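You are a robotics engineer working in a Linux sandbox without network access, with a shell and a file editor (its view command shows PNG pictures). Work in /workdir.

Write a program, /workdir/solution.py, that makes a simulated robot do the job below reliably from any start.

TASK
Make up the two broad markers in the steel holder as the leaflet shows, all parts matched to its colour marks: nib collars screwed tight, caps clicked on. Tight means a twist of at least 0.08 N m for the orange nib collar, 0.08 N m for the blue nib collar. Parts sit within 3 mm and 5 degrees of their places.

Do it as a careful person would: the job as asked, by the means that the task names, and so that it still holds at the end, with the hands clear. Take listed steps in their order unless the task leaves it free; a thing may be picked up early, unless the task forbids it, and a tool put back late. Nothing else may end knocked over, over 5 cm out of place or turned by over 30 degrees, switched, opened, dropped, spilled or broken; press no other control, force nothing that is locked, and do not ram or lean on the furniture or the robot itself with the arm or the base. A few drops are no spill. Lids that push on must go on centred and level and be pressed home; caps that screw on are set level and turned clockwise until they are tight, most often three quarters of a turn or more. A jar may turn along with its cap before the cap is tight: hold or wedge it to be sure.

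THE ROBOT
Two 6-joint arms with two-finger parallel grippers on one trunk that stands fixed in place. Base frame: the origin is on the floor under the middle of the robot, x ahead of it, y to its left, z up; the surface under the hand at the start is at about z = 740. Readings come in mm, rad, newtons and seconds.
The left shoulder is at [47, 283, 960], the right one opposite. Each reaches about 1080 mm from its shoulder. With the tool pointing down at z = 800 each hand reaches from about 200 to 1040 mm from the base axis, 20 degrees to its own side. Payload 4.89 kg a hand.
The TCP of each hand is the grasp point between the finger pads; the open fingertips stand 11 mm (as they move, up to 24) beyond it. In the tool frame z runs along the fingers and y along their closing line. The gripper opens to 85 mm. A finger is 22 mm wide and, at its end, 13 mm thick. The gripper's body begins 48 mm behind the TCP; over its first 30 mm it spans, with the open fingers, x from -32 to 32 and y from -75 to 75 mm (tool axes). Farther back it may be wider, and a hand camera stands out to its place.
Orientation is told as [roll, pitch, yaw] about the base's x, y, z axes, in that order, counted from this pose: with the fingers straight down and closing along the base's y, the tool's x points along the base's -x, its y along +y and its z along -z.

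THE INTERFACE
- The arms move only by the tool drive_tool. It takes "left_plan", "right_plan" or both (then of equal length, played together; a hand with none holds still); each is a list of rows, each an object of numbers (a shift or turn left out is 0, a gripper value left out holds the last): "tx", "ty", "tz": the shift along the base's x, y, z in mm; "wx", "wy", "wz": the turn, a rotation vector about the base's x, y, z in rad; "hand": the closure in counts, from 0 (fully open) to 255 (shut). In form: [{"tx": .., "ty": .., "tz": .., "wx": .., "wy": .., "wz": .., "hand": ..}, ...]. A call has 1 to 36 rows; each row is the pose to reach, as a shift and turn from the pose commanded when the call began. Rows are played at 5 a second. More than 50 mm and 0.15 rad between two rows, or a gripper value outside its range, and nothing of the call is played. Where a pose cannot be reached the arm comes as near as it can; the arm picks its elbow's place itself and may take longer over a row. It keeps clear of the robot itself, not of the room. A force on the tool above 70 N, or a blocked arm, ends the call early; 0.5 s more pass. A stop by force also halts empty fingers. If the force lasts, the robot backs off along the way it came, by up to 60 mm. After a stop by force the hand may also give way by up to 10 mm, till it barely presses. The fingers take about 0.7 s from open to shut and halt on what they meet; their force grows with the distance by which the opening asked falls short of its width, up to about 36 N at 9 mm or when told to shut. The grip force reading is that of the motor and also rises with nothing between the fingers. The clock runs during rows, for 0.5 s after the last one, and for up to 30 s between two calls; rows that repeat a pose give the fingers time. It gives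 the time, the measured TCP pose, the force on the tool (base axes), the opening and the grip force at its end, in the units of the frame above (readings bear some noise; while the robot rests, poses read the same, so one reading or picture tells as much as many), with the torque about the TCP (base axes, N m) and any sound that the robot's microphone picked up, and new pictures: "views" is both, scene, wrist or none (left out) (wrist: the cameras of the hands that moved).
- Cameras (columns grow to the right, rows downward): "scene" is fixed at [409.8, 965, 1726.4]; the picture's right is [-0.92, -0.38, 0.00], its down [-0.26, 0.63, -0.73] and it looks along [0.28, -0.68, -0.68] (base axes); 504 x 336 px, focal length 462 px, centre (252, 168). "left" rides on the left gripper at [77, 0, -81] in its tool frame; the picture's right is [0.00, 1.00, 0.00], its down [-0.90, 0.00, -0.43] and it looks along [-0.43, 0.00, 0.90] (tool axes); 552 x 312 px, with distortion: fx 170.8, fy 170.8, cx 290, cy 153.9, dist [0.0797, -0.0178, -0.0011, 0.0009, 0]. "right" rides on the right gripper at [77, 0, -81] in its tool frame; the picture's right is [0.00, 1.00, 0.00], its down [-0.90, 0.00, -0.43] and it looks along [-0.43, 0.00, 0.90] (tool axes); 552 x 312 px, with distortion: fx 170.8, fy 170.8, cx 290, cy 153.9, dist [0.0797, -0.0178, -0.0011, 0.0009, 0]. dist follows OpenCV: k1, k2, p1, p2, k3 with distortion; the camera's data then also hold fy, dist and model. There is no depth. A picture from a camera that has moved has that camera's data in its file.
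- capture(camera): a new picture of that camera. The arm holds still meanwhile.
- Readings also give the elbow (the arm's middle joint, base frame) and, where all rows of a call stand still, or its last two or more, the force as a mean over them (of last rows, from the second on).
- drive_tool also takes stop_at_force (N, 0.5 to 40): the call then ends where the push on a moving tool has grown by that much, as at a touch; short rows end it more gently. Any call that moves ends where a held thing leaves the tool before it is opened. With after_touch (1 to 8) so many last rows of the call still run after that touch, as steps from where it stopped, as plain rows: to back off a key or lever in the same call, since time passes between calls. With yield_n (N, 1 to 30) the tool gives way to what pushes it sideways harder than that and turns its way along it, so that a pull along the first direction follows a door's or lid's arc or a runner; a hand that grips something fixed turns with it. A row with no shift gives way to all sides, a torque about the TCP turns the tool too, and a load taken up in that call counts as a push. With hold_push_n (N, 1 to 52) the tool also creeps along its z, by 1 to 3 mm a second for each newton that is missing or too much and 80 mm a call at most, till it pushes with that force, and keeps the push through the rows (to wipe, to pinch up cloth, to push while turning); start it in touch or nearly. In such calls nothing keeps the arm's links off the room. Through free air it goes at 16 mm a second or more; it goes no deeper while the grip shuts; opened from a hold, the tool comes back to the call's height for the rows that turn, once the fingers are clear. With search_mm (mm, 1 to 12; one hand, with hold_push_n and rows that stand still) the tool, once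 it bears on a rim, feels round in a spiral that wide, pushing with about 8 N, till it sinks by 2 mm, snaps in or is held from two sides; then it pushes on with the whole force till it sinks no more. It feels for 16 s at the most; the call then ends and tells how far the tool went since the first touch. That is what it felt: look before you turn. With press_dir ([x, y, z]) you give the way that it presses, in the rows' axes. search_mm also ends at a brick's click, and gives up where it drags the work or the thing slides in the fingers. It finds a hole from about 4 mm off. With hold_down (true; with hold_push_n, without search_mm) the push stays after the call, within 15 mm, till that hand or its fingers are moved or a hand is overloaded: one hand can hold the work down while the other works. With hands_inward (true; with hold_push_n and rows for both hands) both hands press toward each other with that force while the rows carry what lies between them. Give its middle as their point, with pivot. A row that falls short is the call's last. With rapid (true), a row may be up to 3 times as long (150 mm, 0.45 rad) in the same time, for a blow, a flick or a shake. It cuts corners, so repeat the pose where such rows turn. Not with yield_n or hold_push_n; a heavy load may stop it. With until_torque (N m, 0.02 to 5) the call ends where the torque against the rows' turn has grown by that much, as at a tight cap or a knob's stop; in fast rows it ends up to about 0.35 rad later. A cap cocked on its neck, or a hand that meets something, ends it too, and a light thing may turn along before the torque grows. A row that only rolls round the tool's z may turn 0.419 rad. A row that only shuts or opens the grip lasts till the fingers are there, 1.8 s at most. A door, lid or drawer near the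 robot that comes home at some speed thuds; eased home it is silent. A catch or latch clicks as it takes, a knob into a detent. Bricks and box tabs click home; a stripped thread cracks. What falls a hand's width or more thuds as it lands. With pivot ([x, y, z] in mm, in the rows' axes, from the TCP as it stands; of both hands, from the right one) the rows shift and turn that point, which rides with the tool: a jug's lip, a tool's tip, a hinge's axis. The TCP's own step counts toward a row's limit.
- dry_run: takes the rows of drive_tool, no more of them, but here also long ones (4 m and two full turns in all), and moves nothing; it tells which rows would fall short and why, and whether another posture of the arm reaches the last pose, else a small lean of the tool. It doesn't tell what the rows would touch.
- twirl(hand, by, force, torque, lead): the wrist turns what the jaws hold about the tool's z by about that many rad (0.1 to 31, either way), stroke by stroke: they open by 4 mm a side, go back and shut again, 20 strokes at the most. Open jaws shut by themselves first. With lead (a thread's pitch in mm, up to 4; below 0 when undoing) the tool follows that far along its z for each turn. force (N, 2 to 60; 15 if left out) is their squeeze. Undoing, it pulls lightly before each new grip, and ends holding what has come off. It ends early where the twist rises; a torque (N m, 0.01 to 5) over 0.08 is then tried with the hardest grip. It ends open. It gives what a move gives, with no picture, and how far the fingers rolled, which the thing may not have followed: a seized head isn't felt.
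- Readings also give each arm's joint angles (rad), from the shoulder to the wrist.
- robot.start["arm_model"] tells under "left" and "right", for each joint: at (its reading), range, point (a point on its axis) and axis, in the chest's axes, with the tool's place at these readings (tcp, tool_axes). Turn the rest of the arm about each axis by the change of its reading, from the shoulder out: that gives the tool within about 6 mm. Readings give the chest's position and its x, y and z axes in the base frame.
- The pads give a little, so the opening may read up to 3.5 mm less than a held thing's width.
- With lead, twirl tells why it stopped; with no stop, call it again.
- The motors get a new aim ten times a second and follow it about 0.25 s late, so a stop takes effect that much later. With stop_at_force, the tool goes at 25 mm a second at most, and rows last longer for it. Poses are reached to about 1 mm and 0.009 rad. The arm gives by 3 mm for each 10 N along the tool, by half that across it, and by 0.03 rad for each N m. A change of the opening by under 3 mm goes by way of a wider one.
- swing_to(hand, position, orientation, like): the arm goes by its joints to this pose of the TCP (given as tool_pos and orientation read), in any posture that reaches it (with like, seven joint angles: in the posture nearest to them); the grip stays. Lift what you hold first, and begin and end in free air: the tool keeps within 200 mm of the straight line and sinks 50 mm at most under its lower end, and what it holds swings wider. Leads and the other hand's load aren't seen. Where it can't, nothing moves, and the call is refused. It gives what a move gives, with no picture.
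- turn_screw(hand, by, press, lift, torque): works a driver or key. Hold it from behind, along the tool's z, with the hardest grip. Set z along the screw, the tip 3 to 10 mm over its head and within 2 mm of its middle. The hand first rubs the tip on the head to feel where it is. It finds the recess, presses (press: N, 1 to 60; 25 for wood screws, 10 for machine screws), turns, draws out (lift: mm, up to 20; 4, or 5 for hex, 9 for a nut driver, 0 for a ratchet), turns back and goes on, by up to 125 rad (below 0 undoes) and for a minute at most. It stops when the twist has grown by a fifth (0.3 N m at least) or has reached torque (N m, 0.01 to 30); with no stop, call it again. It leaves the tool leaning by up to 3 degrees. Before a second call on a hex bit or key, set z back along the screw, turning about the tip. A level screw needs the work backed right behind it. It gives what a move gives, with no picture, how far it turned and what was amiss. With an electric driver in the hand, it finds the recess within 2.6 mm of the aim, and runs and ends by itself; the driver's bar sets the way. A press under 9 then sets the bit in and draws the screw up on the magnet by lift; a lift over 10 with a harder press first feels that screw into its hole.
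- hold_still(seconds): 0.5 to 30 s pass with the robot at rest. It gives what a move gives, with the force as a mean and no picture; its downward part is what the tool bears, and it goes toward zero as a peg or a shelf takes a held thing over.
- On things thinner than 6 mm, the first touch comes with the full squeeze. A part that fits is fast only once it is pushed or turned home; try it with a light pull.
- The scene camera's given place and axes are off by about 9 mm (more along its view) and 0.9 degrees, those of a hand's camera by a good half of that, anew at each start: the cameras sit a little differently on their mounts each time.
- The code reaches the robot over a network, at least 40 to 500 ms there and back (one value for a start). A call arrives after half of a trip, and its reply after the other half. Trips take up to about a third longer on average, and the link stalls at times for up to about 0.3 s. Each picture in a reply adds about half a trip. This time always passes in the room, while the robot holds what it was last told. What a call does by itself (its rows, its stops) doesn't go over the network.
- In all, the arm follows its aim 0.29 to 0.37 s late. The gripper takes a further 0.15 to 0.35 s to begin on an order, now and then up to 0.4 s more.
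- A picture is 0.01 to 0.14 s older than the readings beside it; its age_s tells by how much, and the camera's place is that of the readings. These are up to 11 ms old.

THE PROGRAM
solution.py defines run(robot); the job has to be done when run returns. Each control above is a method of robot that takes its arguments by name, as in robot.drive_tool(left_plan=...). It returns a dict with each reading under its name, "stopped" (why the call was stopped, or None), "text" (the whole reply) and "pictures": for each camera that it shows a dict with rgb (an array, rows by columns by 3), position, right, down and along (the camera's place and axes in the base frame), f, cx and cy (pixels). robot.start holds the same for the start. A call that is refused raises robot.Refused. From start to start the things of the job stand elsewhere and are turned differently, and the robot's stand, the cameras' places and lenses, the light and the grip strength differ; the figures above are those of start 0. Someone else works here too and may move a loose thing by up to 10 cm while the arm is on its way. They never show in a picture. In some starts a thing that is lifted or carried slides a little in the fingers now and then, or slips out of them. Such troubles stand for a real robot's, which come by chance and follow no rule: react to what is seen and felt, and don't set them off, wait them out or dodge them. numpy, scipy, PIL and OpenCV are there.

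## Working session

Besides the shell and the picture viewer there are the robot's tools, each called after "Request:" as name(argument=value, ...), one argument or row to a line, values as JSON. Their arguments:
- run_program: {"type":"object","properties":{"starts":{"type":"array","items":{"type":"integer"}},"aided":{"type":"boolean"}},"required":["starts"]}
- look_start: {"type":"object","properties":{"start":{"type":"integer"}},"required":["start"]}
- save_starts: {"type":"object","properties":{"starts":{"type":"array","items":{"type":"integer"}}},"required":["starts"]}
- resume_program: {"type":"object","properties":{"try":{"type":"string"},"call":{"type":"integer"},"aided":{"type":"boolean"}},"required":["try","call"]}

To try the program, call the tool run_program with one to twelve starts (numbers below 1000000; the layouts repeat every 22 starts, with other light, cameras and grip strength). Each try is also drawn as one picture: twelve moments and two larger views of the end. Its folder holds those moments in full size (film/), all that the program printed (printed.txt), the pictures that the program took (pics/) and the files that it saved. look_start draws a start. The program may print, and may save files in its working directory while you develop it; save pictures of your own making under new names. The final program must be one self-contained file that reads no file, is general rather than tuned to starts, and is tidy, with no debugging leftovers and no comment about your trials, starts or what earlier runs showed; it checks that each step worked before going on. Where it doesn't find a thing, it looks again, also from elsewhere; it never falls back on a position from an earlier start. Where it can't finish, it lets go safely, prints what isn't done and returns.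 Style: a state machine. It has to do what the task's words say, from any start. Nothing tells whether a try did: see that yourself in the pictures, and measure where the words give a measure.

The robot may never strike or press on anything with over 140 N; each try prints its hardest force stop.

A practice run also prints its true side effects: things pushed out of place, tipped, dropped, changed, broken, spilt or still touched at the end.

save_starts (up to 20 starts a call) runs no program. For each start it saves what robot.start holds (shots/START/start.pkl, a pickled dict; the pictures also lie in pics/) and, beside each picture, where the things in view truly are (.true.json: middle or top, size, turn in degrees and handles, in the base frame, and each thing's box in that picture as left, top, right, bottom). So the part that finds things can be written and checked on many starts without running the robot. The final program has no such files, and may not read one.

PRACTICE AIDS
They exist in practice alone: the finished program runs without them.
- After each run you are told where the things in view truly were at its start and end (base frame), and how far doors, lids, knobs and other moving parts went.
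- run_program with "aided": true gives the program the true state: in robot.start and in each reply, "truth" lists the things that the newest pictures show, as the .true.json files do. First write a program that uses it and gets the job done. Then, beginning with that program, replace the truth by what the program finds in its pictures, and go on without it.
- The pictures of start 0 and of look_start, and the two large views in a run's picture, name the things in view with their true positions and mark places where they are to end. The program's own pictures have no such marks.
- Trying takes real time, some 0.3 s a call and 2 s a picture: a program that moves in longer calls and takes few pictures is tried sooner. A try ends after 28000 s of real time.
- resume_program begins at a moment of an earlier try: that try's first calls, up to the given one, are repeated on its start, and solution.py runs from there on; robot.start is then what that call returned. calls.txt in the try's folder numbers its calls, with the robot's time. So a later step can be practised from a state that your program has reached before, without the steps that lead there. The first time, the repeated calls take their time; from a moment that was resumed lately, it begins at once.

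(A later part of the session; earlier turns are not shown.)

```bash
cd /workdir && cat src/i_job.py
```

```text
# ---------------------------------------------------------------- the job

SWEEP = [(720, 230), (880, 200), (880, -200), (720, -230), (700, 0), (760, 460), (760, -460), (1000, 0)]
CALIBRATION_VIEWS = [(1.5, 0.8), (0, 0.7), (0, 1.3), (-1.4, 1.15), (-2.5, 1.15)]  # bearing and elevation
SEARCH_ORDER = ("cartridge", "barrel", "cap", "collar")
POKES = [(0, 0), *circle(1.5, 6), *circle(2.8, 12)[1::2]]
CLICK_FORCES = (16, 22, 28)
SEATED_WITHIN, PLAIN_END = 2.5, 0.12
PAD_MIDDLE = 12 * Z
# what may become of a held part: slides down, swings between the pads, and how much better that must fit
MISHAPS = [([0], [0], 0.0), (range(-3, 31, 3), [0], 0.04), (range(0, 31, 3), (-0.06, 0.06), 0.14),
           (range(0, 31, 3), np.arange(-6, 7) * 0.07, 0.3)]
SLIDE_HANDICAP = 0.003  # for each mm
STEP_BUDGET, TROUBLE_BUDGET, FAILURE_BUDGET = 600, 40, 12


class Job:
    """The state machine. Each state is a method that does one step, checks it and returns the next state."""

    def __init__(self, robot):
        self.robot, self.scene = robot, Scene()
        self.crew = Crew(robot, self.scene)
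        self.planner = Planner(self.scene, self.crew.arms)
        self.part = self.leg = self.arm = None
        self.calibrated = False
        self.troubles = 0

    def run(self):
        state, steps = self.survey, 0
        while state:
            steps += 1
            if steps == STEP_BUDGET:
                state = self.give_up
            try:
                state = state()
            except Exception as trouble:  # whatever went wrong, no hand may be left holding a part
                print(f"{state.__name__}: {trouble}")
                self.troubles += 1
                state = self.after_trouble(state)
        undone = [str(part) for part in self.scene.parts if not part.done]
        print("not done: " + ", ".join(undone) if undone else "both markers are made up")

    def after_trouble(self, state):
        ending = {self.give_up: self.let_go, self.let_go: self.finish, self.finish: None}
        return ending.get(state, self.recover if self.troubles <= TROUBLE_BUDGET else self.give_up)

    # ------------------------------------------------------------ finding things

    def survey(self):
        """Looks over the table until the holder is found."""
        views = []
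        for x, y in SWEEP:
            views.append(self.crew.look_at(np.array([x, y, TABLE_GUESS]), np.pi, 1.25, 360))
            self.scene.holder = spot_holder(views) if len(views) >= 4 else None
            if self.scene.holder:
                return self.calibrate
        print("the holder is nowhere to be seen")
        return self.give_up

    def calibrate(self):
        """Views the holder from all round with each camera, to fix its place and the cameras' mounts."""
        holder = self.scene.holder
        for arm in sorted(self.crew.arms, key=lambda arm: arm.parked):
            for bearing, elevation in CALIBRATION_VIEWS:
                self.crew.look_at(holder.place[:3], np.pi + bearing * arm.sign, elevation, 225, [arm])
        views = self.scene.parts[0].views
        shares = fit_mounts(holder, views)[-2 * len(CALIBRATION_VIEWS):]
        if np.median(shares.reshape(2, -1), 1).min() < 0.45:
            self.scene.holder = None
            raise Trouble("the holder does not fit the pictures")
        self.calibrated = True
        for side in (0, 1, -1):
            if side:
                views = views + [self.crew.look_at(carry(holder.pose, (380, 150 * side, 60)), np.pi, 0.5, 520)]
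            if self.scene.find_leaflet(views):
                break
        return self.locate

    def locate(self):
        """Finds the parts whose places are unknown, from new viewpoints as long as one is missing."""
        for part in sorted(self.scene.missing(), key=lambda part: SEARCH_ORDER.index(part.kind)):
            if len(part.views) >= 2:
                self.scene.find_part(part, part.views)
        if not self.scene.missing():
            return self.choose
        part = self.scene.missing()[0]
        if part.searches == 3 and part in self.due():
            share, pose = self.scene.fit_in_seat(part, part.views)
            if share > 0.55:
                self.scene.set_in_seat(part, pose)
                return self.choose
        spots = [((x, y, TABLE_GUESS), np.pi, 1.3, 290) for x, y in SWEEP]
        if part.last_place is not None:
            spots[:0] = [((*part.last_place[:2], TABLE_GUESS), np.pi + bearing, 1.2, 290) for bearing in (0, 1.6, -1.6)]
        if part.searches >= len(spots):
            print(f"the {part} is nowhere to be seen")
            return self.give_up
        part.searches += 1
        self.crew.look_at(*spots[part.searches - 1])
        return self.locate

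    def examine(self):
        """Looks at a cap's ends until it is plain which of them is the open one."""
        cap, scene = self.part, self.scene
        ends = sorted([end for end in (cap.axis, -cap.axis) if end[2] > -0.5], key=lambda end: end[0])
        for swing, outward in itertools.product((0, 0.5, -0.5), ends):
            bearing, elevation = (np.pi, 1.3) if outward[2] > 0.7 else (np.arctan2(outward[1], outward[0]), 0.7)
            self.crew.look_at(cap.middle, bearing + swing, elevation, 175)
            if scene.missing():
                return self.locate
            scene.refine(cap, cap.views, scene.solids([cap]))
            if abs(scene.open_end(cap)) > PLAIN_END:
                break
        if scene.open_end(cap) < 0:
            cap.pose = cap.pose @ frame(turn(X * np.pi), Z * cap.shape.height)
        cap.ends_known = True
        return self.choose

    # ------------------------------------------------------------ moving a part

    def choose(self):
        """Picks the next part in the leaflet's order and plans how to take it."""
        if self.scene.missing():
            return self.locate
        if not self.due():
            return self.finish
        for part in sorted(self.due(), key=lambda part: (not part.seated, part.failures)):
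            self.part = part
            if part.failures > FAILURE_BUDGET:
                return self.give_up
            if part.seated:
                return self.inspect
            if part.kind == "cap" and not part.ends_known:
                return self.examine
            if self.adopt(self.planner.plan(part)):
                return self.approach
        return self.make_room

    def due(self):
        """The parts that are still to do in the leaflet's present step."""
        waiting = [part for part in self.scene.parts if not part.done]
        return [part for part in waiting if part.kind == waiting[0].kind]

    def adopt(self, leg):
        if leg:
            self.leg, self.arm = leg, leg.arm
        return bool(leg)

    def make_room(self):
        """Moves a loose neighbour out of the way of a part that can't be taken: one that frees it, else a close one."""
        self.part = blocked = min(self.due(), key=lambda part: part.failures)
        blocked.failures += 1
        loose = [part for part in self.scene.parts if not part.seated and part is not blocked]
        distances = {part: np.linalg.norm(part.middle - blocked.middle) for part in loose}
        nearest = sorted(loose, key=distances.get)[:3]
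        freeing = (part for part in nearest if self.planner.plan(blocked, ignoring=[part]))
        for part in itertools.chain(freeing, (part for part in nearest if distances[part] < 115)):
            if self.adopt(self.planner.plan(part, to_seat=False)):
                self.part = part
                return self.approach
        return self.nudge

    def nudge(self):
        """Brings a part that no grip fits into the open: a lying cap is lifted by its ends, all else is pushed."""
        part, scene = self.part, self.scene
        self.crew.look_at(part.middle, np.pi, 1.45, 190)
        if scene.missing():
            return self.locate
        scene.refine(part, part.views, scene.solids([part]))
        if self.adopt(self.planner.plan(part)):
            return self.approach
        pinch = part.kind == "cap" and abs(part.axis[2]) < 0.3 and self.planner.plan_nudge(part, pinching=True)
        stroke = pinch or self.planner.plan_nudge(part, pinching=False)
        if stroke is None:
            part.lose()
            raise Trouble(f"there is no way to get at the {part}")
        arm, pose, shift = stroke
        self.arm, opening = arm, part.shape.height + OPENING_SPARE if pinch else 1.0
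        self.crew.hover(arm, pose, opening)
        arm.settle(arm.aim)
        if arm.feel(pose, 3):
            arm.relieve()
            arm.move([shifted(arm.aim, 2 * Z)], speed=0.1)
        if arm.pose[2, 3] - pose[2, 3] < part.shape.width / 3:  # low enough to take the part along
            if pinch:
                arm.set_fingers(part.shape.height - 6)
                arm.feel(shifted(arm.aim, PINCH_LIFT * Z), 6)
            arm.feel(shifted(arm.aim, shift), 6, speed=0.09)
            if pinch:
                arm.feel(shifted(arm.aim, -PINCH_LIFT * Z), 3)
                arm.set_fingers(opening)
        arm.relieve()
        part.pose = shifted(part.pose, shift / 2)
        part.lose()
        return self.locate

    def approach(self):
        """Brings the open hand over the part and aims the grip by two close pictures."""
        arm, part, leg, scene = self.arm, self.part, self.leg, self.scene
        planned, views = part.pose, []
        back = -leg.take[:3, 2] if arm.reaches(shifted(leg.take, 40 * Z - 70 * leg.take[:3, 2])) else Z
        for distance in (70, 0):
            self.crew.hover(arm, shifted(leg.take, distance * back), part.shape.opening)
            views.append(self.crew.look(arm))
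            if scene.missing():
                return self.locate
            if scene.refine(part, views, scene.solids([part])) < 0.45:
                part.lose()
                raise Trouble(f"the {part} does not fit the close picture")
            leg.take = line_up(leg.take, leg.grip, part.pose, part.shape.square)
        if part.kind == "cap" and part.ends_known and scene.open_end(part) < -PLAIN_END:
            part.ends_known = False
            raise Trouble(f"the {part} lies the other way round")
        for other in scene.parts:
            if other is not part and not other.seated and np.linalg.norm(other.middle - part.middle) < 130:
                scene.refine(other, other.views, scene.solids([other]))
        spheres = hand_spheres(part.shape.opening, part.shape.width)
        if apart(planned, part.pose)[0] > 10 or arm.clearance(leg.take[None], spheres, scene.solids([part]))[0] < 1.2:
            raise Trouble(f"the planned grip no longer suits the {part}")
        return self.grasp

    def grasp(self):
        """Lowers the fingers round the part and shuts them."""
        arm, part, take = self.arm, self.part, self.leg.take
        arm.settle(shifted(take, Z * (arm.aim[2, 3] - take[2, 3])), 1.5)
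        if arm.feel(take, 5):
            part.lose()
            raise Trouble(f"the hand touched something on the way down to the {part}")
        arm.settle(take)
        if part.kind == "cartridge" and abs(part.axis[2]) < 0.03:  # so thin that the fingertips need all the depth
            arm.feel(shifted(take, -7 * Z), 3, speed=0.055)
        arm.set_fingers(0)
        if abs(arm.gap - part.shape.width) > 3.5:
            gap = arm.gap
            arm.set_fingers(part.shape.opening)
            part.lose()
            raise Trouble(f"the fingers shut to {gap:.0f} mm instead of on the {part}")
        grip = inverse(arm.pose) @ part.pose
        arm.grip = line_up(np.eye(4), grip, between_pads(grip, part.shape), part.shape.square) @ grip
        arm.held, arm.snapped = part, False
        return self.transfer

    def see_grip(self, view, drops, swings):
        """Fits the held part to a picture, trying slides and swings; returns the share that fits, and the grip."""
        across, grip = view.tool[:3, 1], self.arm.grip
        guesses = [shifted(view.tool @ turned(grip, Y * swing, PAD_MIDDLE), -drop * Z)
                   for drop in drops for swing in swings]
        spread = (0.2, 1, 4, 0, 0.05 * any(swings), 0)
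        share, pose = best_fit(self.part, guesses, [view], spread, solids=self.scene.fixtures(),
                               axes=np.c_[np.cross(across, Z), across, Z], grip_point=carry(view.tool, PAD_MIDDLE))
        return share, inverse(view.tool) @ pose

    def update_grip(self, view):
        """Checks how the part lies in the fingers; returns how far it has slid."""
        old, corners, best = self.arm.grip, self.part.shape.corners, (-1.0, None, None)
        for drops, swings, handicap in MISHAPS:
            if best[0] + handicap < 0.85:
                share, grip = self.see_grip(view, drops, swings)
                unslid = shifted(old, Y * np.clip(grip[1, 3] - old[1, 3], -1.5, 1.5))
                slide = np.linalg.norm(carry(grip, corners) - carry(unslid, corners), axis=1).max()
                merit = share - handicap - SLIDE_HANDICAP * slide
                if merit > best[0]:
                    best = merit, slide, grip if slide > 2.0 else unslid
        _, slide, self.arm.grip = best
        self.part.pose = view.tool @ self.arm.grip
        return slide

    def destination(self):
        """The tool's pose for letting go, and how far above it the part may first touch."""
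        part, rest = self.part, self.leg.rest
        if rest is None:
            goal = self.scene.release_pose(part)
            entry = part.shape.entry + self.scene.seat(part)[2, 3] - goal[2, 3]
        else:
            goal, entry = rest, max(self.scene.level(rest[:3, 3]) - rest[2, 3], 0)
        return line_up(self.leg.leave, self.arm.grip, goal, part.shape.square), entry

    def transfer(self):
        """Carries the part near its destination, where one picture shows both the grip and the seat."""
        arm, part, scene = self.arm, self.part, self.scene
        target, entry = self.destination()
        above = shifted(target, Z * (entry + 25))
        self.crew.hover(arm, self.crew.vantage(arm, above) if self.leg.rest is None else above)
        view = self.crew.look(arm)
        if self.update_grip(view) > 4:
            print(f"the {part} has slid in the fingers")
            usable = part in self.due() and abs(arm.gap - part.shape.width) < 3.5
            if not self.adopt(usable and self.planner.plan(part) or self.planner.plan(part, to_seat=False)):
                raise Trouble(f"the {part} can't be put down as it is held")
        if self.leg.rest is None:
            found = scene.track_holder(view)
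            if part.kind != "barrel":
                found |= scene.track_barrel(part.colour, [view])
            if not found and (part.failures > 1 or scene.holder.shown(view) > 0.3):
                return self.seek_holder
        return self.lower

    def seek_holder(self):
        """Looks for the holder from above and from either side."""
        for bearing in (0, 0.9, -0.9):
            view = self.crew.look_at(self.scene.holder.place[:3], np.pi + bearing, 1.1, 280, [self.arm])
            if self.scene.track_holder(view, reach=40):
                return self.lower
        raise Trouble("the holder is not seen where it was")

    def lower(self):
        """Lowers the part by feel. Where it lands on a rim, it feels round for the opening.

        A barrel that catches on the bevel is first pushed straight, as feeling round may drag the holder.
        A cartridge would swing in the fingers if rubbed on the rim, so it is set down again a little aside.
        A collar that has caught the thread carries the barrel, so it is pressed down before it counts as stuck."""
        arm, part, to_seat = self.arm, self.part, self.leg.rest is None
        target, entry = self.destination()
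        floor, play = (self.scene.seat(part), part.shape.play) if to_seat else (self.leg.rest, 5.0)
        slender = part.kind == "cartridge"
        bottom, above = target[2, 3] - (0 if slender and to_seat else 4), shifted(target, Z * (entry + 4))
        self.crew.travel(arm, shifted(target, Z * (entry + 25)))
        if arm.feel(above, 4):
            if entry == 0:
                arm.relieve()
                part.pose = arm.pose @ arm.grip
                arm.set_fingers(part.shape.opening)
                part.lose()
            elif slender:
                arm.grip = inverse(arm.pose) @ shifted(arm.pose @ arm.grip, Z * (target[2, 3] + entry - arm.pose[2, 3]))
            raise Trouble(f"the {part} touched something too soon")
        asides = POKES if slender else [(0, 0)] * (3 if part.kind == "barrel" else 2)
        for attempt, aside in enumerate(asides if entry else asides[:1]):
            if slender or attempt == 0:
                if attempt:
                    arm.move([shifted(arm.aim, Z * (above[2, 3] - arm.aim[2, 3]))], speed=0.2)
                arm.settle(shifted(above, (*aside, 0)), 0.45, arm.grip[:3, 3])
            elif attempt < len(asides) - 1:
                arm.push(10)
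            else:
                arm.push(10, search_mm=4)
            if arm.aim[2, 3] > bottom:
                arm.feel(shifted(arm.aim, Z * (bottom - arm.aim[2, 3])), 4, speed=0.055)
            if attempt and part.kind == "collar":
                arm.push(8)
            arm.relieve()
            part.pose = arm.pose @ arm.grip
            height = part.pose[2, 3] - floor[2, 3]
            if height < play or arm.snapped:
                return self.click if to_seat and part.kind == "cap" else self.release
        raise Trouble(f"the {part} stopped {height:.0f} mm too high")

    def click(self):
        """Pushes the cap home, harder and harder, until it is heard to snap."""
        for force in CLICK_FORCES:
            if not self.arm.snapped:
                self.arm.push(force)
        return self.release

    def release(self):
        arm, part = self.arm, self.part
        arm.set_fingers(part.shape.opening)
        part.views, part.seated = [], self.leg.rest is None
        if not part.seated:
            part.pose = self.scene.rested(part)
        part.fastened = part.kind in ("barrel", "cartridge") or part.kind == "cap" and arm.snapped
        return self.inspect if part.seated else self.choose

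    # ------------------------------------------------------------ making fast

    def inspect(self):
        """Measures how the part stands in its seat and decides whether it needs more work."""
        part, scene = self.part, self.scene
        middle = carry(scene.seat(part), Z * (part.shape.height - 25))
        outward, views = np.sign(middle[1] - scene.holder.place[1]), []
        for bearings in ((0, 0.9), (0.45, 1.6)):
            views += [self.crew.look_at(middle, np.pi - bearing * outward, 0.75, 185) for bearing in bearings]
            share, pose = scene.fit_in_seat(part, views)
            if share > 0.55:
                break
        if share < 0.42:
            part.lose()
            raise Trouble(f"the {part} is not in its seat")
        scene.set_in_seat(part, pose)
        part.done = part.fastened and scene.over_seat(part) < SEATED_WITHIN
        if part.done:
            return self.choose
        part.failures += 1
        if part.failures > FAILURE_BUDGET:
            return self.give_up
        return self.screw if part.kind == "collar" else self.press

    def over_part(self, height, opening):
        """Brings a hand, pointing straight down, over the seated part; returns the pose at a height over its foot."""
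        pose = tool_pose((*self.scene.seat(self.part)[:2, 3], self.part.pose[2, 3] + height))
        able = [arm for arm in self.crew.arms if arm.reaches(shifted(pose, Z * 70))]
        if not able:
            raise Trouble(f"no arm reaches the {self.part} from above")
        self.arm = min(able, key=lambda arm: arm.parked)
        self.crew.hover(self.arm, pose, opening)
        self.arm.settle(self.arm.aim)
        return pose

    def screw(self):
        """Turns the collar clockwise until the twist shows it to be tight. One that jammed above its seat is undone."""
        part = self.part
        pose = self.over_part(30, part.shape.opening)
        if self.arm.feel(pose, 5):
            raise Trouble(f"the hand touched something on the way down to the {part}")
        self.arm.settle(pose)
        turns = np.clip(self.scene.over_seat(part) / THREAD_PITCH + 0.75, 0.75, 4)
        part.fastened = self.arm.twirl(-1 if part.fastened else turns)
        self.arm.set_fingers(part.shape.opening)
        return self.inspect

    def press(self):
        """Presses the part home with the shut fingertips."""
        part = self.part
        pose = self.over_part(part.shape.height + fingertip(0), 1.0)
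        self.arm.snapped = False
        self.arm.feel(shifted(pose, -4 * Z), 4)
        self.arm.push(CLICK_FORCES[-1] if part.kind == "cap" else 8)
        part.fastened = True
        return self.inspect

    # ------------------------------------------------------------ trouble and ending

    def recover(self):
        """Takes stock after a step that failed."""
        if not self.calibrated:
            return self.survey
        arm, part = self.arm, self.part
        if arm is None:
            return self.locate
        part.failures += 1
        if arm.held and arm.gap < 5:
            part.pose = arm.pose @ arm.grip
            arm.set_fingers(part.shape.opening)
            over_seat = self.leg.rest is None and np.linalg.norm((part.pose - self.scene.seat(part))[:2, 3]) < 10
            if over_seat:
                return self.release
            part.lose()
        arm.relieve()
        if not arm.held:
            return self.choose
        if part.failures > FAILURE_BUDGET:
            return self.give_up
        if part.failures % 2 == 0:
            part.ends_known = False
            self.adopt(self.planner.plan(part, to_seat=False))
        return self.transfer

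    def give_up(self):
        """Takes what a hand still holds to a free spot."""
        arm = self.arm
        if arm and arm.held and self.adopt(self.planner.plan(arm.held, to_seat=False)):
            self.crew.travel(arm, shifted(self.leg.leave, Z * 45))
        return self.let_go

    def let_go(self):
        """Sets it down on whatever is under it."""
        arm = self.arm
        if arm and arm.held:
            opening, arm.held = arm.held.shape.opening, None
            if arm.gap > 5:
                arm.feel(shifted(arm.aim, Z * (TABLE_GUESS - arm.aim[2, 3])), 4)
            arm.set_fingers(opening)
        return self.finish

    def finish(self):
        for arm in sorted(self.crew.arms, key=lambda arm: arm is not self.arm):
            self.crew.park(arm)
        return None


def run(robot):
    Job(robot).run()
```

```bash
cd /workdir && cat lg.sh; grep -n "slid\|too high\|too soon\|update_grip" runs/039_start178/log.txt | head -40; cat runs/039_start178/printed.txt; cat sheet.py | head -30
```

```text
#!/bin/bash
# lg.sh RUN FROM_PATTERN N : condensed log
awk -v pat="$2" -v N="${3:-100}" '$0~pat{p=1} p{print}' /workdir/runs/$1*/log.txt | grep -v "aim-pose\|presence\|age [1-9]\|CHOOSE\|views'" | grep -v "^    #[0-9]* drive . [0-9]*  \[.*gap [0-9.]*  $" | sed -e 's/^ *//' -e 's/stopped in row//; s/ hand)//; s/belief-truth/b-t/' | cut -c1-190 | head -${3:-100}
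68:      .update_grip 0.1 grip [ 0.3  0.2 24.6]
114:      .update_grip 0.4 grip [ 0.4 -0.5 23.8]
163:      .update_grip 0.4 grip [-0.7  0.  53. ]
212:      .update_grip 0.9 grip [ 0.3 -0.4 53. ]
262:      .update_grip 2.7 grip [ 0.2 -0.7  0.9]
325:      .update_grip 0.8 grip [6.5 0.2 5.3]
405:      .update_grip 9.3 grip [-0.8 -0.4 23.5]
406:>>> the orange cap has slid in the fingers
421:>>> lower: the orange cap stopped 17 mm too high
433:      .update_grip 0.5 grip [-0.8 -0.3 23.5]
444:>>> lower: the orange cap stopped 17 mm too high
457:      .update_grip 4.4 grip [ 0.2 -0.4 24.1]
458:>>> the orange cap has slid in the fingers
478:>>> lower: the orange cap stopped 32 mm too high
486:      .update_grip 1.5 grip [ 0.2 -0.4 24.1]
501:>>> lower: the orange cap stopped 31 mm too high
511:      .update_grip 0.8 grip [ 0.2 -0.6 24.1]
552:      .update_grip 0.2 grip [ 0.8 -0.2 12.9]
660:      .update_grip 2.0 grip [ 0.6 -0.6 13.1]
the orange cap has slid in the fingers
lower: the orange cap stopped 17 mm too high
lower: the orange cap stopped 17 mm too high
the orange cap has slid in the fingers
lower: the orange cap stopped 32 mm too high
lower: the orange cap stopped 31 mm too high
transfer: the orange cap left the fingers
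both markers are made up
clock 1087 calls 336 pics 76 cpu 91
import cv2,numpy as np,sys
def sheet(files,out,cols,scale=1,crop=None):
    ims=[cv2.imread(f) for f in files]
    if crop: ims=[i[crop[1]:crop[3],crop[0]:crop[2]] for i in ims]
    ims=[cv2.resize(i,None,fx=scale,fy=scale,interpolation=cv2.INTER_CUBIC) for i in ims]
    h=max(i.shape[0] for i in ims);w=max(i.shape[1] for i in ims)
    rows=(len(ims)+cols-1)//cols
    S=np.zeros((rows*h,cols*w,3),np.uint8)
    for k,i in enumerate(ims):
        S[k//cols*h:k//cols*h+i.shape[0],k%cols*w:k%cols*w+i.shape[1]]=i
    cv2.imwrite(out,S)
if __name__=='__main__':
    out=sys.argv[1];cols=int(sys.argv[2]);scale=float(sys.argv[3]);sheet(sys.argv[4:],out,cols,scale)
```

```bash
cd /workdir && cat src/g_plan.py src/h_crew.py
```

```text
# ---------------------------------------------------------------- planning

LEAST_CLEARANCE, STEEPEST_LEAN, LEG_COST, PINCH_LIFT = 2.4, np.radians(92), 4.0, 16.0
FULL_GRIP = 33  # how much of a part's length the pads should cover, where there is room


@functools.cache
def grips_for(kind):
    """Ways to hold a kind of part across its axis: its poses in the tool's frame, and a cost for each."""
    shape = SHAPES[kind]
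    tip, stations = fingertip(shape.width), np.arange(shape.hold[0] + 0.5, shape.hold[1], 1.0)
    grips, costs = [], []
    for degrees in range(-165, 181, 15):
        rotation = turn(Y * np.radians(180 - degrees))
        depths = (0,) if degrees % 180 == 0 else (-5, -2, 1, 4, 7, 10, 14, 19)
        heights = np.arange(shape.hold[0] - 2, shape.hold[1] + 3, 5 if depths[0] else 2)
        for depth, height in itertools.product(depths, heights):
            grip = frame(rotation, Z * (tip - depth) - rotation @ Z * height)
            line = carry(grip, stations[:, None] * Z)
            inside = np.min([11 - np.abs(line[:, 0]), tip - line[:, 2], line[:, 2] - tip + 37], 0)
            surface = carry(grip, shape.points)
            crowded = any(((surface > np.add(low, -4)) & (surface < np.add(high, 4))).all(1).any()
                          for low, high in BODY_BOXES)
            length, bite = (inside > 0).sum(), inside.max()
            if length >= 7 and bite > 2 and not crowded:
                grips.append(grip)
                unused = max(min(len(stations), FULL_GRIP) - length, 0)
                costs.append(0.1 * unused + (max(24 - length, 0) / 9) ** 2 + (max(8 - bite, 0) / 4) ** 2)
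    return np.array(grips), np.array(costs)


def line_up(tool, grip, pose, square):
    """The tool pose near the given one at which a part held with this grip lies in the pose."""
    held = tool @ grip
    rotation = turn(turn_onto(held[:3, 2], pose[:3, 2])) @ held[:3, :3]
    if square:
        spin = np.arctan2(*(rotation[:, 0] @ pose[:3, :3])[1::-1])
        rotation = rotation @ turn(-Z * ((spin + np.pi / 4) % (np.pi / 2) - np.pi / 4))
    return frame(rotation, pose[:3, 3]) @ inverse(grip)


def between_pads(grip, shape):
    """The nearest grip that flat pads allow: the part's axis lies in the plane midway between them."""
    rotation = turn(Y * np.arctan2(grip[0, 2], grip[2, 2]))
    return frame(rotation, carry(grip, shape.middle) * (1, 0, 1) - rotation @ shape.middle)


def fingertips_behind(part, way, random):
    """Tool poses that set the shut fingertips low behind a part that is to be pushed a way, the best first.

    The more often the part has been tried, the more the order is shuffled."""
    corners = carry(part.pose, part.shape.corners)
    spot = part.middle + np.multiply(((corners - part.middle) @ way).min() - 17, way)
    spot[2], poses = corners[:, 2].min() + 4, []
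    for aside, quarter, lean in itertools.product((0, 5, -5, 11, -11), range(4), lean_vectors(0.18, 0.35, 0.6)):
        yaw, size = np.arctan2(way[1], way[0]) + quarter * np.pi / 2, np.linalg.norm(lean)
        tips = tool_pose(spot + aside * np.cross(Z, way) + 13 * size * Z, yaw, lean)
        cost = 4 * size + 0.3 * abs(aside) + random.exponential(2 * max(part.failures - 1, 0))
        poses.append((cost, tips @ frame(origin=-fingertip(0) * Z)))
    return [pose for _, pose in sorted(poses, key=lambda pose: pose[0])]


def fingertips_astride(part):
    """Tool poses that set the open fingers at the two ends of a lying part, the deepest and most upright first."""
    yaw, poses = np.arctan2(part.lead[1], part.lead[0]), []
    leans = sorted(np.arange(-8, 9) * 0.1, key=abs)
    for aside, over_floor, size, quarter in itertools.product((0, 6, -6), (4, 12), leans, (1, 3)):
        depth = (part.shape.width / 2 - over_floor - 11 * abs(np.sin(size))) / np.cos(size)
        pads = tool_pose(part.middle + aside * np.cross(part.lead, Z), yaw + quarter * np.pi / 2, size * part.lead)
        poses.append(pads @ frame(origin=(depth - fingertip(part.shape.height)) * Z))
    return poses


class Site:
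    """A pose of a part, with the cost for each arm and grip to take it there or leave it there.

    Costs start as lower bounds; the clearance is added only for the grips that the search asks about."""

    def __init__(self, pose, shape, grips, arms, solids, lift, rolls=(0,)):
        self.pose, self.arms, self.solids = pose, arms, solids
        self.spheres = hand_spheres(shape.opening, shape.width)
        if shape.square:
            spins = np.arange(4) * np.pi / 2
        elif abs(pose[2, 2]) > 0.99:
            spins = np.arange(24) * np.pi / 12
        else:
            spins = np.arctan2(pose[2, 1], pose[2, 0]) + np.r_[rolls, np.add(rolls, np.pi)]
        self.tools = np.array([pose @ frame(turn(Z * spin)) for spin in spins]) @ np.linalg.inv(grips)[:, None]
        lean = np.arccos(np.clip(-self.tools[..., 2, 2], -1, 1))
        rise_x, rise_y, rise_z, height = np.moveaxis(self.tools[..., 2, :], -1, 0)
        tips, slant = height + fingertip(shape.width) * rise_z - 11 * np.abs(rise_x), np.abs(rise_y)
        middle = carry(pose, shape.middle)
        below = [solid.top for solid in solids if solid.aside(middle) < 0 and solid.top < pose[2, 3] + 1]
        floor = max(below, default=0)
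        usable = (lean < STEEPEST_LEAN) & (slant < 0.26 + max(rolls)) & (tips > floor + LEAST_CLEARANCE)
        raised = self.tools.copy()
        raised[..., 2, 3] += lift
        self.costs = []
        for arm in arms:
            spare, roll, _ = arm.posture(self.tools)
            spare = np.minimum(spare, arm.posture(raised)[0])
            cost = (lean / 0.8) ** 2 + 8 * slant + (np.maximum(25 - spare, 0) / 20) ** 2
            cost += 0.05 * roll ** 2 + np.maximum(np.abs(roll) - 2.3, 0) * 2
            self.costs.append(np.where(usable & (spare > 0) & (np.abs(roll) < ROLL_LIMIT - ROLL_RESERVE), cost, np.inf))
        self.costs = np.array(self.costs)
        self.least, self.checked = self.costs.min(2), np.zeros((len(arms), len(grips)), bool)

    def check(self, arm, grip):
        costs = self.costs[arm, grip]
        possible = np.isfinite(costs)
        clearance = self.arms[arm].clearance(self.tools[grip, possible], self.spheres, self.solids)
        costs[possible] += np.where(clearance > LEAST_CLEARANCE, 3 / np.maximum(clearance - 1.4, 1), np.inf)
        self.least[arm, grip], self.checked[arm, grip] = costs.min(), True

    def tool(self, arm, grip):
        return self.tools[grip, self.costs[arm, grip].argmin()]


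@dataclass
class Leg:
    """One move of a part from where it is to its seat, or to a resting place on the way."""
    arm: Arm
    grip: np.ndarray
    take: np.ndarray
    leave: np.ndarray
    rest: np.ndarray
    cost: float


def cheapest_chain(first, rests, last, grip_costs):
    """The cheapest way from the first site to the last by up to two rests, as (cost, hops).

    Each hop is an arm, a grip and the site that it leads to. With no last site any rest will do."""
    tables = np.array([site.least for site in rests]).reshape(-1, *first.least.shape)
    onward = [last.least if last else tables.min(0, initial=np.inf)]
    choices = [None if last else tables.argmin(0)]
    for _ in range(2 if rests and last else 0):
        totals = tables + (tables + onward[-1] + grip_costs + LEG_COST).min((1, 2))[:, None, None]
        onward.append(totals.min(0))
        choices.append(totals.argmin(0))
    totals = [(first.least + table + grip_costs).min() for table in onward]
    hops, site = [], first
    for level in range(int(np.argmin(totals)), -1, -1):
        arm, grip = np.unravel_index((site.least + onward[level] + grip_costs).argmin(), site.least.shape)
        site = last if choices[level] is None else rests[choices[level][arm, grip]]
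        hops.append((arm, grip, site))
    return min(totals), hops


class Planner:
    """Chooses the arm, the grip and, where one grip won't do, the resting places for a part."""

    def __init__(self, scene, arms):
        self.scene, self.arms = scene, arms

    def resting_poses(self, part):
        scene, shape = self.scene, part.shape
        places = itertools.product(range(-45, 131, 15), [y for y in range(-330, 331, 15) if not 178 < abs(y) < 285])
        places = carry(scene.holder.pose, [(x, y, 0) for x, y in places])
        places[:, 2] = scene.level(places)
        room = np.min([solid.aside(places) for solid in scene.solids([part])[2:]], 0)
        others = [other.pose for other in scene.parts if other is not part and other.pose is not None]
        slots = scene.slots() if part.kind == "cartridge" else []
        poses = [slot for slot in slots if all(apart(other, slot)[0] > 20 for other in others)]
        for arm in self.arms:
            merit = np.minimum(room, 110) - 0.2 * np.linalg.norm(places[:, :2] - (700, 170 * arm.sign), axis=1)
            merit += scene.random.exponential(10.0 * max(part.failures - 1, 0), len(places))
            place = places[np.where(room > shape.height / 2 + 12, merit, -np.inf).argmax()]
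            stands = [] if part.kind == "cartridge" else [(0, 0), (np.pi / 4, 0)][:1 + shape.square]
            for yaw, lean in stands + [(yaw, np.pi / 2) for yaw in np.arange(8) * np.pi / 4]:
                rotation = turn(Z * yaw) @ turn(Y * lean)
                poses.append(frame(rotation, place + (shape.width / 2 * Z - rotation @ shape.middle if lean else 0)))
        return poses

    def plan(self, part, to_seat=True, ignoring=()):
        """The next leg for a part that rests somewhere or is in a hand, or None."""
        shape, solids = part.shape, self.scene.solids([part, *ignoring])
        grips, grip_costs = grips_for(part.kind)
        variety = 2.0 * max(part.failures - 1, 0)  # so that what has failed is not tried over and over
        grip_costs = grip_costs + self.scene.random.exponential(variety, len(grips))
        holding = next((arm for arm in self.arms if arm.held is part), None)
        if holding:
            grips, grip_costs = np.r_[[between_pads(holding.grip, shape)], grips], np.r_[0, grip_costs]
        first = Site(part.pose, shape, grips, self.arms, solids, 70, rolls=(0, 0.2, -0.2, 0.4, -0.4))
        if holding:
            first.least[:], first.checked[:] = np.inf, True
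            first.least[self.arms.index(holding), 0] = 0
        last, cost, hops = None, np.inf, []
        if to_seat:
            seat, near = self.scene.release_pose(part), self.scene.round_seat(part)
            last = Site(seat, shape, grips, self.arms, near, shape.entry + 30)
            cost, hops = self.search(first, [], last, grip_costs)
        if cost > LEG_COST + 3:
            poses = [pose for pose in self.resting_poses(part) if to_seat or holding or apart(pose, part.pose)[0] > 90]
            rests = [Site(pose, shape, grips, self.arms, solids, 70) for pose in poses]
            cost, hops = self.search(first, rests, last, grip_costs)
        if not np.isfinite(cost):
            return None
        arm, grip, site = hops[0]
        rest = None if site is last else site.pose
        return Leg(self.arms[arm], grips[grip], first.tool(arm, grip), site.tool(arm, grip), rest, cost)

    def strokes(self, part):
        """Level shifts that would bring a part into the open, the best first.

        A round part that is pushed sideways may roll away."""
        points, rolling = carry(part.pose, part.shape.points), not (part.standing or part.shape.square)
        walls = [solid for solid in self.scene.solids([part]) if solid.top > points[:, 2].min() + 3]
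        holder, strokes = self.scene.holder, []
        for length, step in itertools.product((40, 70, 100, 130), range(16)):
            shift = length * turn(Z * (holder.place[3] + step * np.pi / 8)) @ X
            end, swept = part.middle + shift, points + np.linspace(0.2, 1, 9)[:, None, None] * shift
            if end[0] > min(holder.place[0] - 80, part.middle[0]):
                jam = -min(min(wall.distance(swept).min() for wall in walls), 0)
                room = np.clip(min(wall.aside(end) for wall in walls) - part.shape.width / 2, 20, 38)
                merit = 2 * room - 1.5 * jam - 0.06 * length - 0.1 * rolling * abs(np.cross(part.lead, shift)[2])
                strokes.append((merit + self.scene.random.exponential(2 * part.failures), shift))
        return [shift for _, shift in sorted(strokes, key=lambda stroke: -stroke[0])]

    def plan_nudge(self, part, pinching):
        """An arm, a pose of its fingers astride or behind the part, and the shift that frees the part; or None."""
        solids, length, random = self.scene.solids([part]), part.shape.height, self.scene.random
        spheres = hand_spheres(length + OPENING_SPARE, length) if pinching else hand_spheres(0, 0)

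        def free(arm, tool, steps, near):
            way = np.array([shifted(tool, step) for step in steps])
            return arm.reaches(way).all() and arm.clearance(way, spheres, near).min() > LEAST_CLEARANCE

        @functools.cache
        def starts(*way):
            tools, near = fingertips_behind(part, way, random) if way else fingertips_astride(part), [part.solid()]
            return [(arm, tool) for tool in tools for arm in self.arms if free(arm, tool, [0 * Z], solids + near)]

        for shift in self.strokes(part):
            steps = [70 * Z, *np.linspace(0 * Z, shift, 6) + PINCH_LIFT * pinching * Z, shift]
            for arm, tool in starts() if pinching else starts(*unit(shift).round(3)):
                if free(arm, tool, steps, solids):
                    return arm, tool, shift
        return None

    @staticmethod
    def search(first, rests, last, grip_costs):
        while True:
            cost, hops = cheapest_chain(first, rests, last, grip_costs)
            starts = [first] + [site for _, _, site in hops]
            pending = [(site, arm, grip) for start, (arm, grip, end) in zip(starts, hops)
                       for site in (start, end) if not site.checked[arm, grip]]
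            if not pending or not np.isfinite(cost):
                return cost, hops
            for site, arm, grip in pending:
                if not site.checked[arm, grip]:
                    site.check(arm, grip)


# ---------------------------------------------------------------- moving about and looking

BLANKET = Solid(np.zeros(3), 0.0, (3000, 3000), TABLE_GUESS + 110)  # covers whatever may stand unseen on the table
VIEW_TURNS = np.array([tool_pose((0, 0, 0), k * np.pi / 8, lean)
                       for k in range(16) for lean in lean_vectors(0.35, 0.7)])
CARRY_SPEED, SAFE_STRIP = 0.4, (-60, 120)  # the strip runs across the table, before and behind the holder


class Crew:
    """Both arms at the table. One moves at a time, and each picture keeps the scene up to date."""

    def __init__(self, robot, scene):
        self.scene, self.arms = scene, [Arm(robot, side) for side in SIDES]
        for arm in self.arms:
            scene.take_in(arm.view(robot.start))

    def obstacles(self, arm):
        if self.scene.holder is None:
            return [BLANKET]
        return self.scene.solids([arm.held]) + [BLANKET] * bool(self.scene.missing())

    def travel(self, arm, goal, opening=None):
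        """Parks the other arm, then takes this one up, across and down to a pose."""
        for other in self.arms:
            if other is not arm:
                self.park(other)
        self.fly(arm, goal, opening)

    def park(self, arm):
        if not arm.parked:
            self.fly(arm, arm.home)

    def fly(self, arm, goal, opening=None):
        """Takes the first free way, or with a part in the hand the one that keeps it lowest, and slowly."""
        chains = arm.routes(goal, self.obstacles(arm), arm.spheres(opening))
        chain = min(chains, key=lambda chain: self.hazard(arm, chain), default=None) if arm.held else next(chains, None)
        if chain is None:
            raise Trouble(f"the {arm.side} arm finds no free way")
        if apart(arm.aim, chain[0])[0] > 2:
            arm.move(chain[:1], speed=0.25)
        arm.move(chain[1:], [goal], opening=opening, speed=CARRY_SPEED if arm.held else 1.0)

    def hazard(self, arm, chain):
        """How high a chain of poses carries the held part, and how near the table's front edge or the leaflet."""
        x, _, z = np.array([carry(pose @ arm.grip, arm.held.shape.corners).min(0) for pose in chain[1:]]).T
        steps = [shift / ROW_SHIFT + angle / ROW_TURN for shift, angle in map(apart, chain, chain[1:])]
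        ahead = x - self.scene.holder.place[0]
        return np.dot(z - TABLE_GUESS + np.abs(ahead - np.clip(ahead, *SAFE_STRIP)), steps)

    def hover(self, arm, pose, opening=None):
        """Takes the hand to the lowest place over a pose where it is clear of everything."""
        spheres = arm.spheres() if opening is None else hand_spheres(opening, opening)
        lift = arm.lifts(pose[None], spheres, self.obstacles(arm), 10.0)[0]
        self.travel(arm, shifted(pose, Z * lift), opening)

    def vantage(self, arm, pose):
        """A place beside a pose, low and within reach, where the held part leaves the view of what is under it free."""
        away = -40 * unit(pose[:3, 0] * (1, 1, 0) - 1e-6 * X)
        places = np.array([shifted(pose, turn(Z * angle) @ away) for angle in (0, 0.7, -0.7, 1.4, -1.4)] + [pose])
        lifts = arm.lifts(places, arm.spheres(), self.obstacles(arm), 16.0)
        places[:, 2, 3] += lifts
        return places[np.argmin(lifts + (0, 12, 12, 24, 24, 36) + 1000 * ~arm.reaches(places))]

    def look(self, arm):
        view = arm.view()
        self.scene.take_in(view, arm.held)
        return view

    def look_at(self, point, bearing, elevation, distance, arms=None):
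        """Takes a picture of a point from the given direction, or from as near to that as an arm gets."""
        wanted = point + distance * turn(Z * bearing) @ turn(-Y * elevation) @ X
        options = []
        for arm, retreat in itertools.product(arms or self.arms, range(0, 241, 30)):
            eye = wanted + retreat * unit(arm.shoulder + (300, 0, 150) - wanted)
            cameras, tools = VIEW_TURNS @ arm.mount, VIEW_TURNS.copy()
            tools[:, :3, 3] = eye - cameras[:, :3, 3]
            sight = unit(point - eye) @ cameras[:, :3, :3]
            spare, roll, _ = arm.posture(tools)
            costs = (sight[:, 0] / 0.4) ** 2 + ((sight[:, 1] + 0.1) / 0.25) ** 2 + 4 * (1 + tools[:, 2, 2])
            costs += 0.1 * roll ** 2 + retreat / 20 + arm.parked + np.abs(eye[1] - arm.shoulder[1]) / 200
            usable = np.flatnonzero((spare > 10) & (np.abs(roll) < ROLL_LIMIT - 4 * ROLL_RESERVE) & (sight[:, 2] > 0.7))
            options += [(costs[k], arm, tools[k]) for k in usable[np.argsort(costs[usable])[:12]]]
        for _, arm, tool in sorted(options, key=lambda option: option[0]):
            spheres, solids = arm.spheres(), self.obstacles(arm)
            if arm.clearance(tool[None], spheres, solids)[0] > 18 and any(arm.routes(tool, solids, spheres)):
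                self.travel(arm, tool)
                return self.look(arm)
        raise Trouble("no arm can look there")
```

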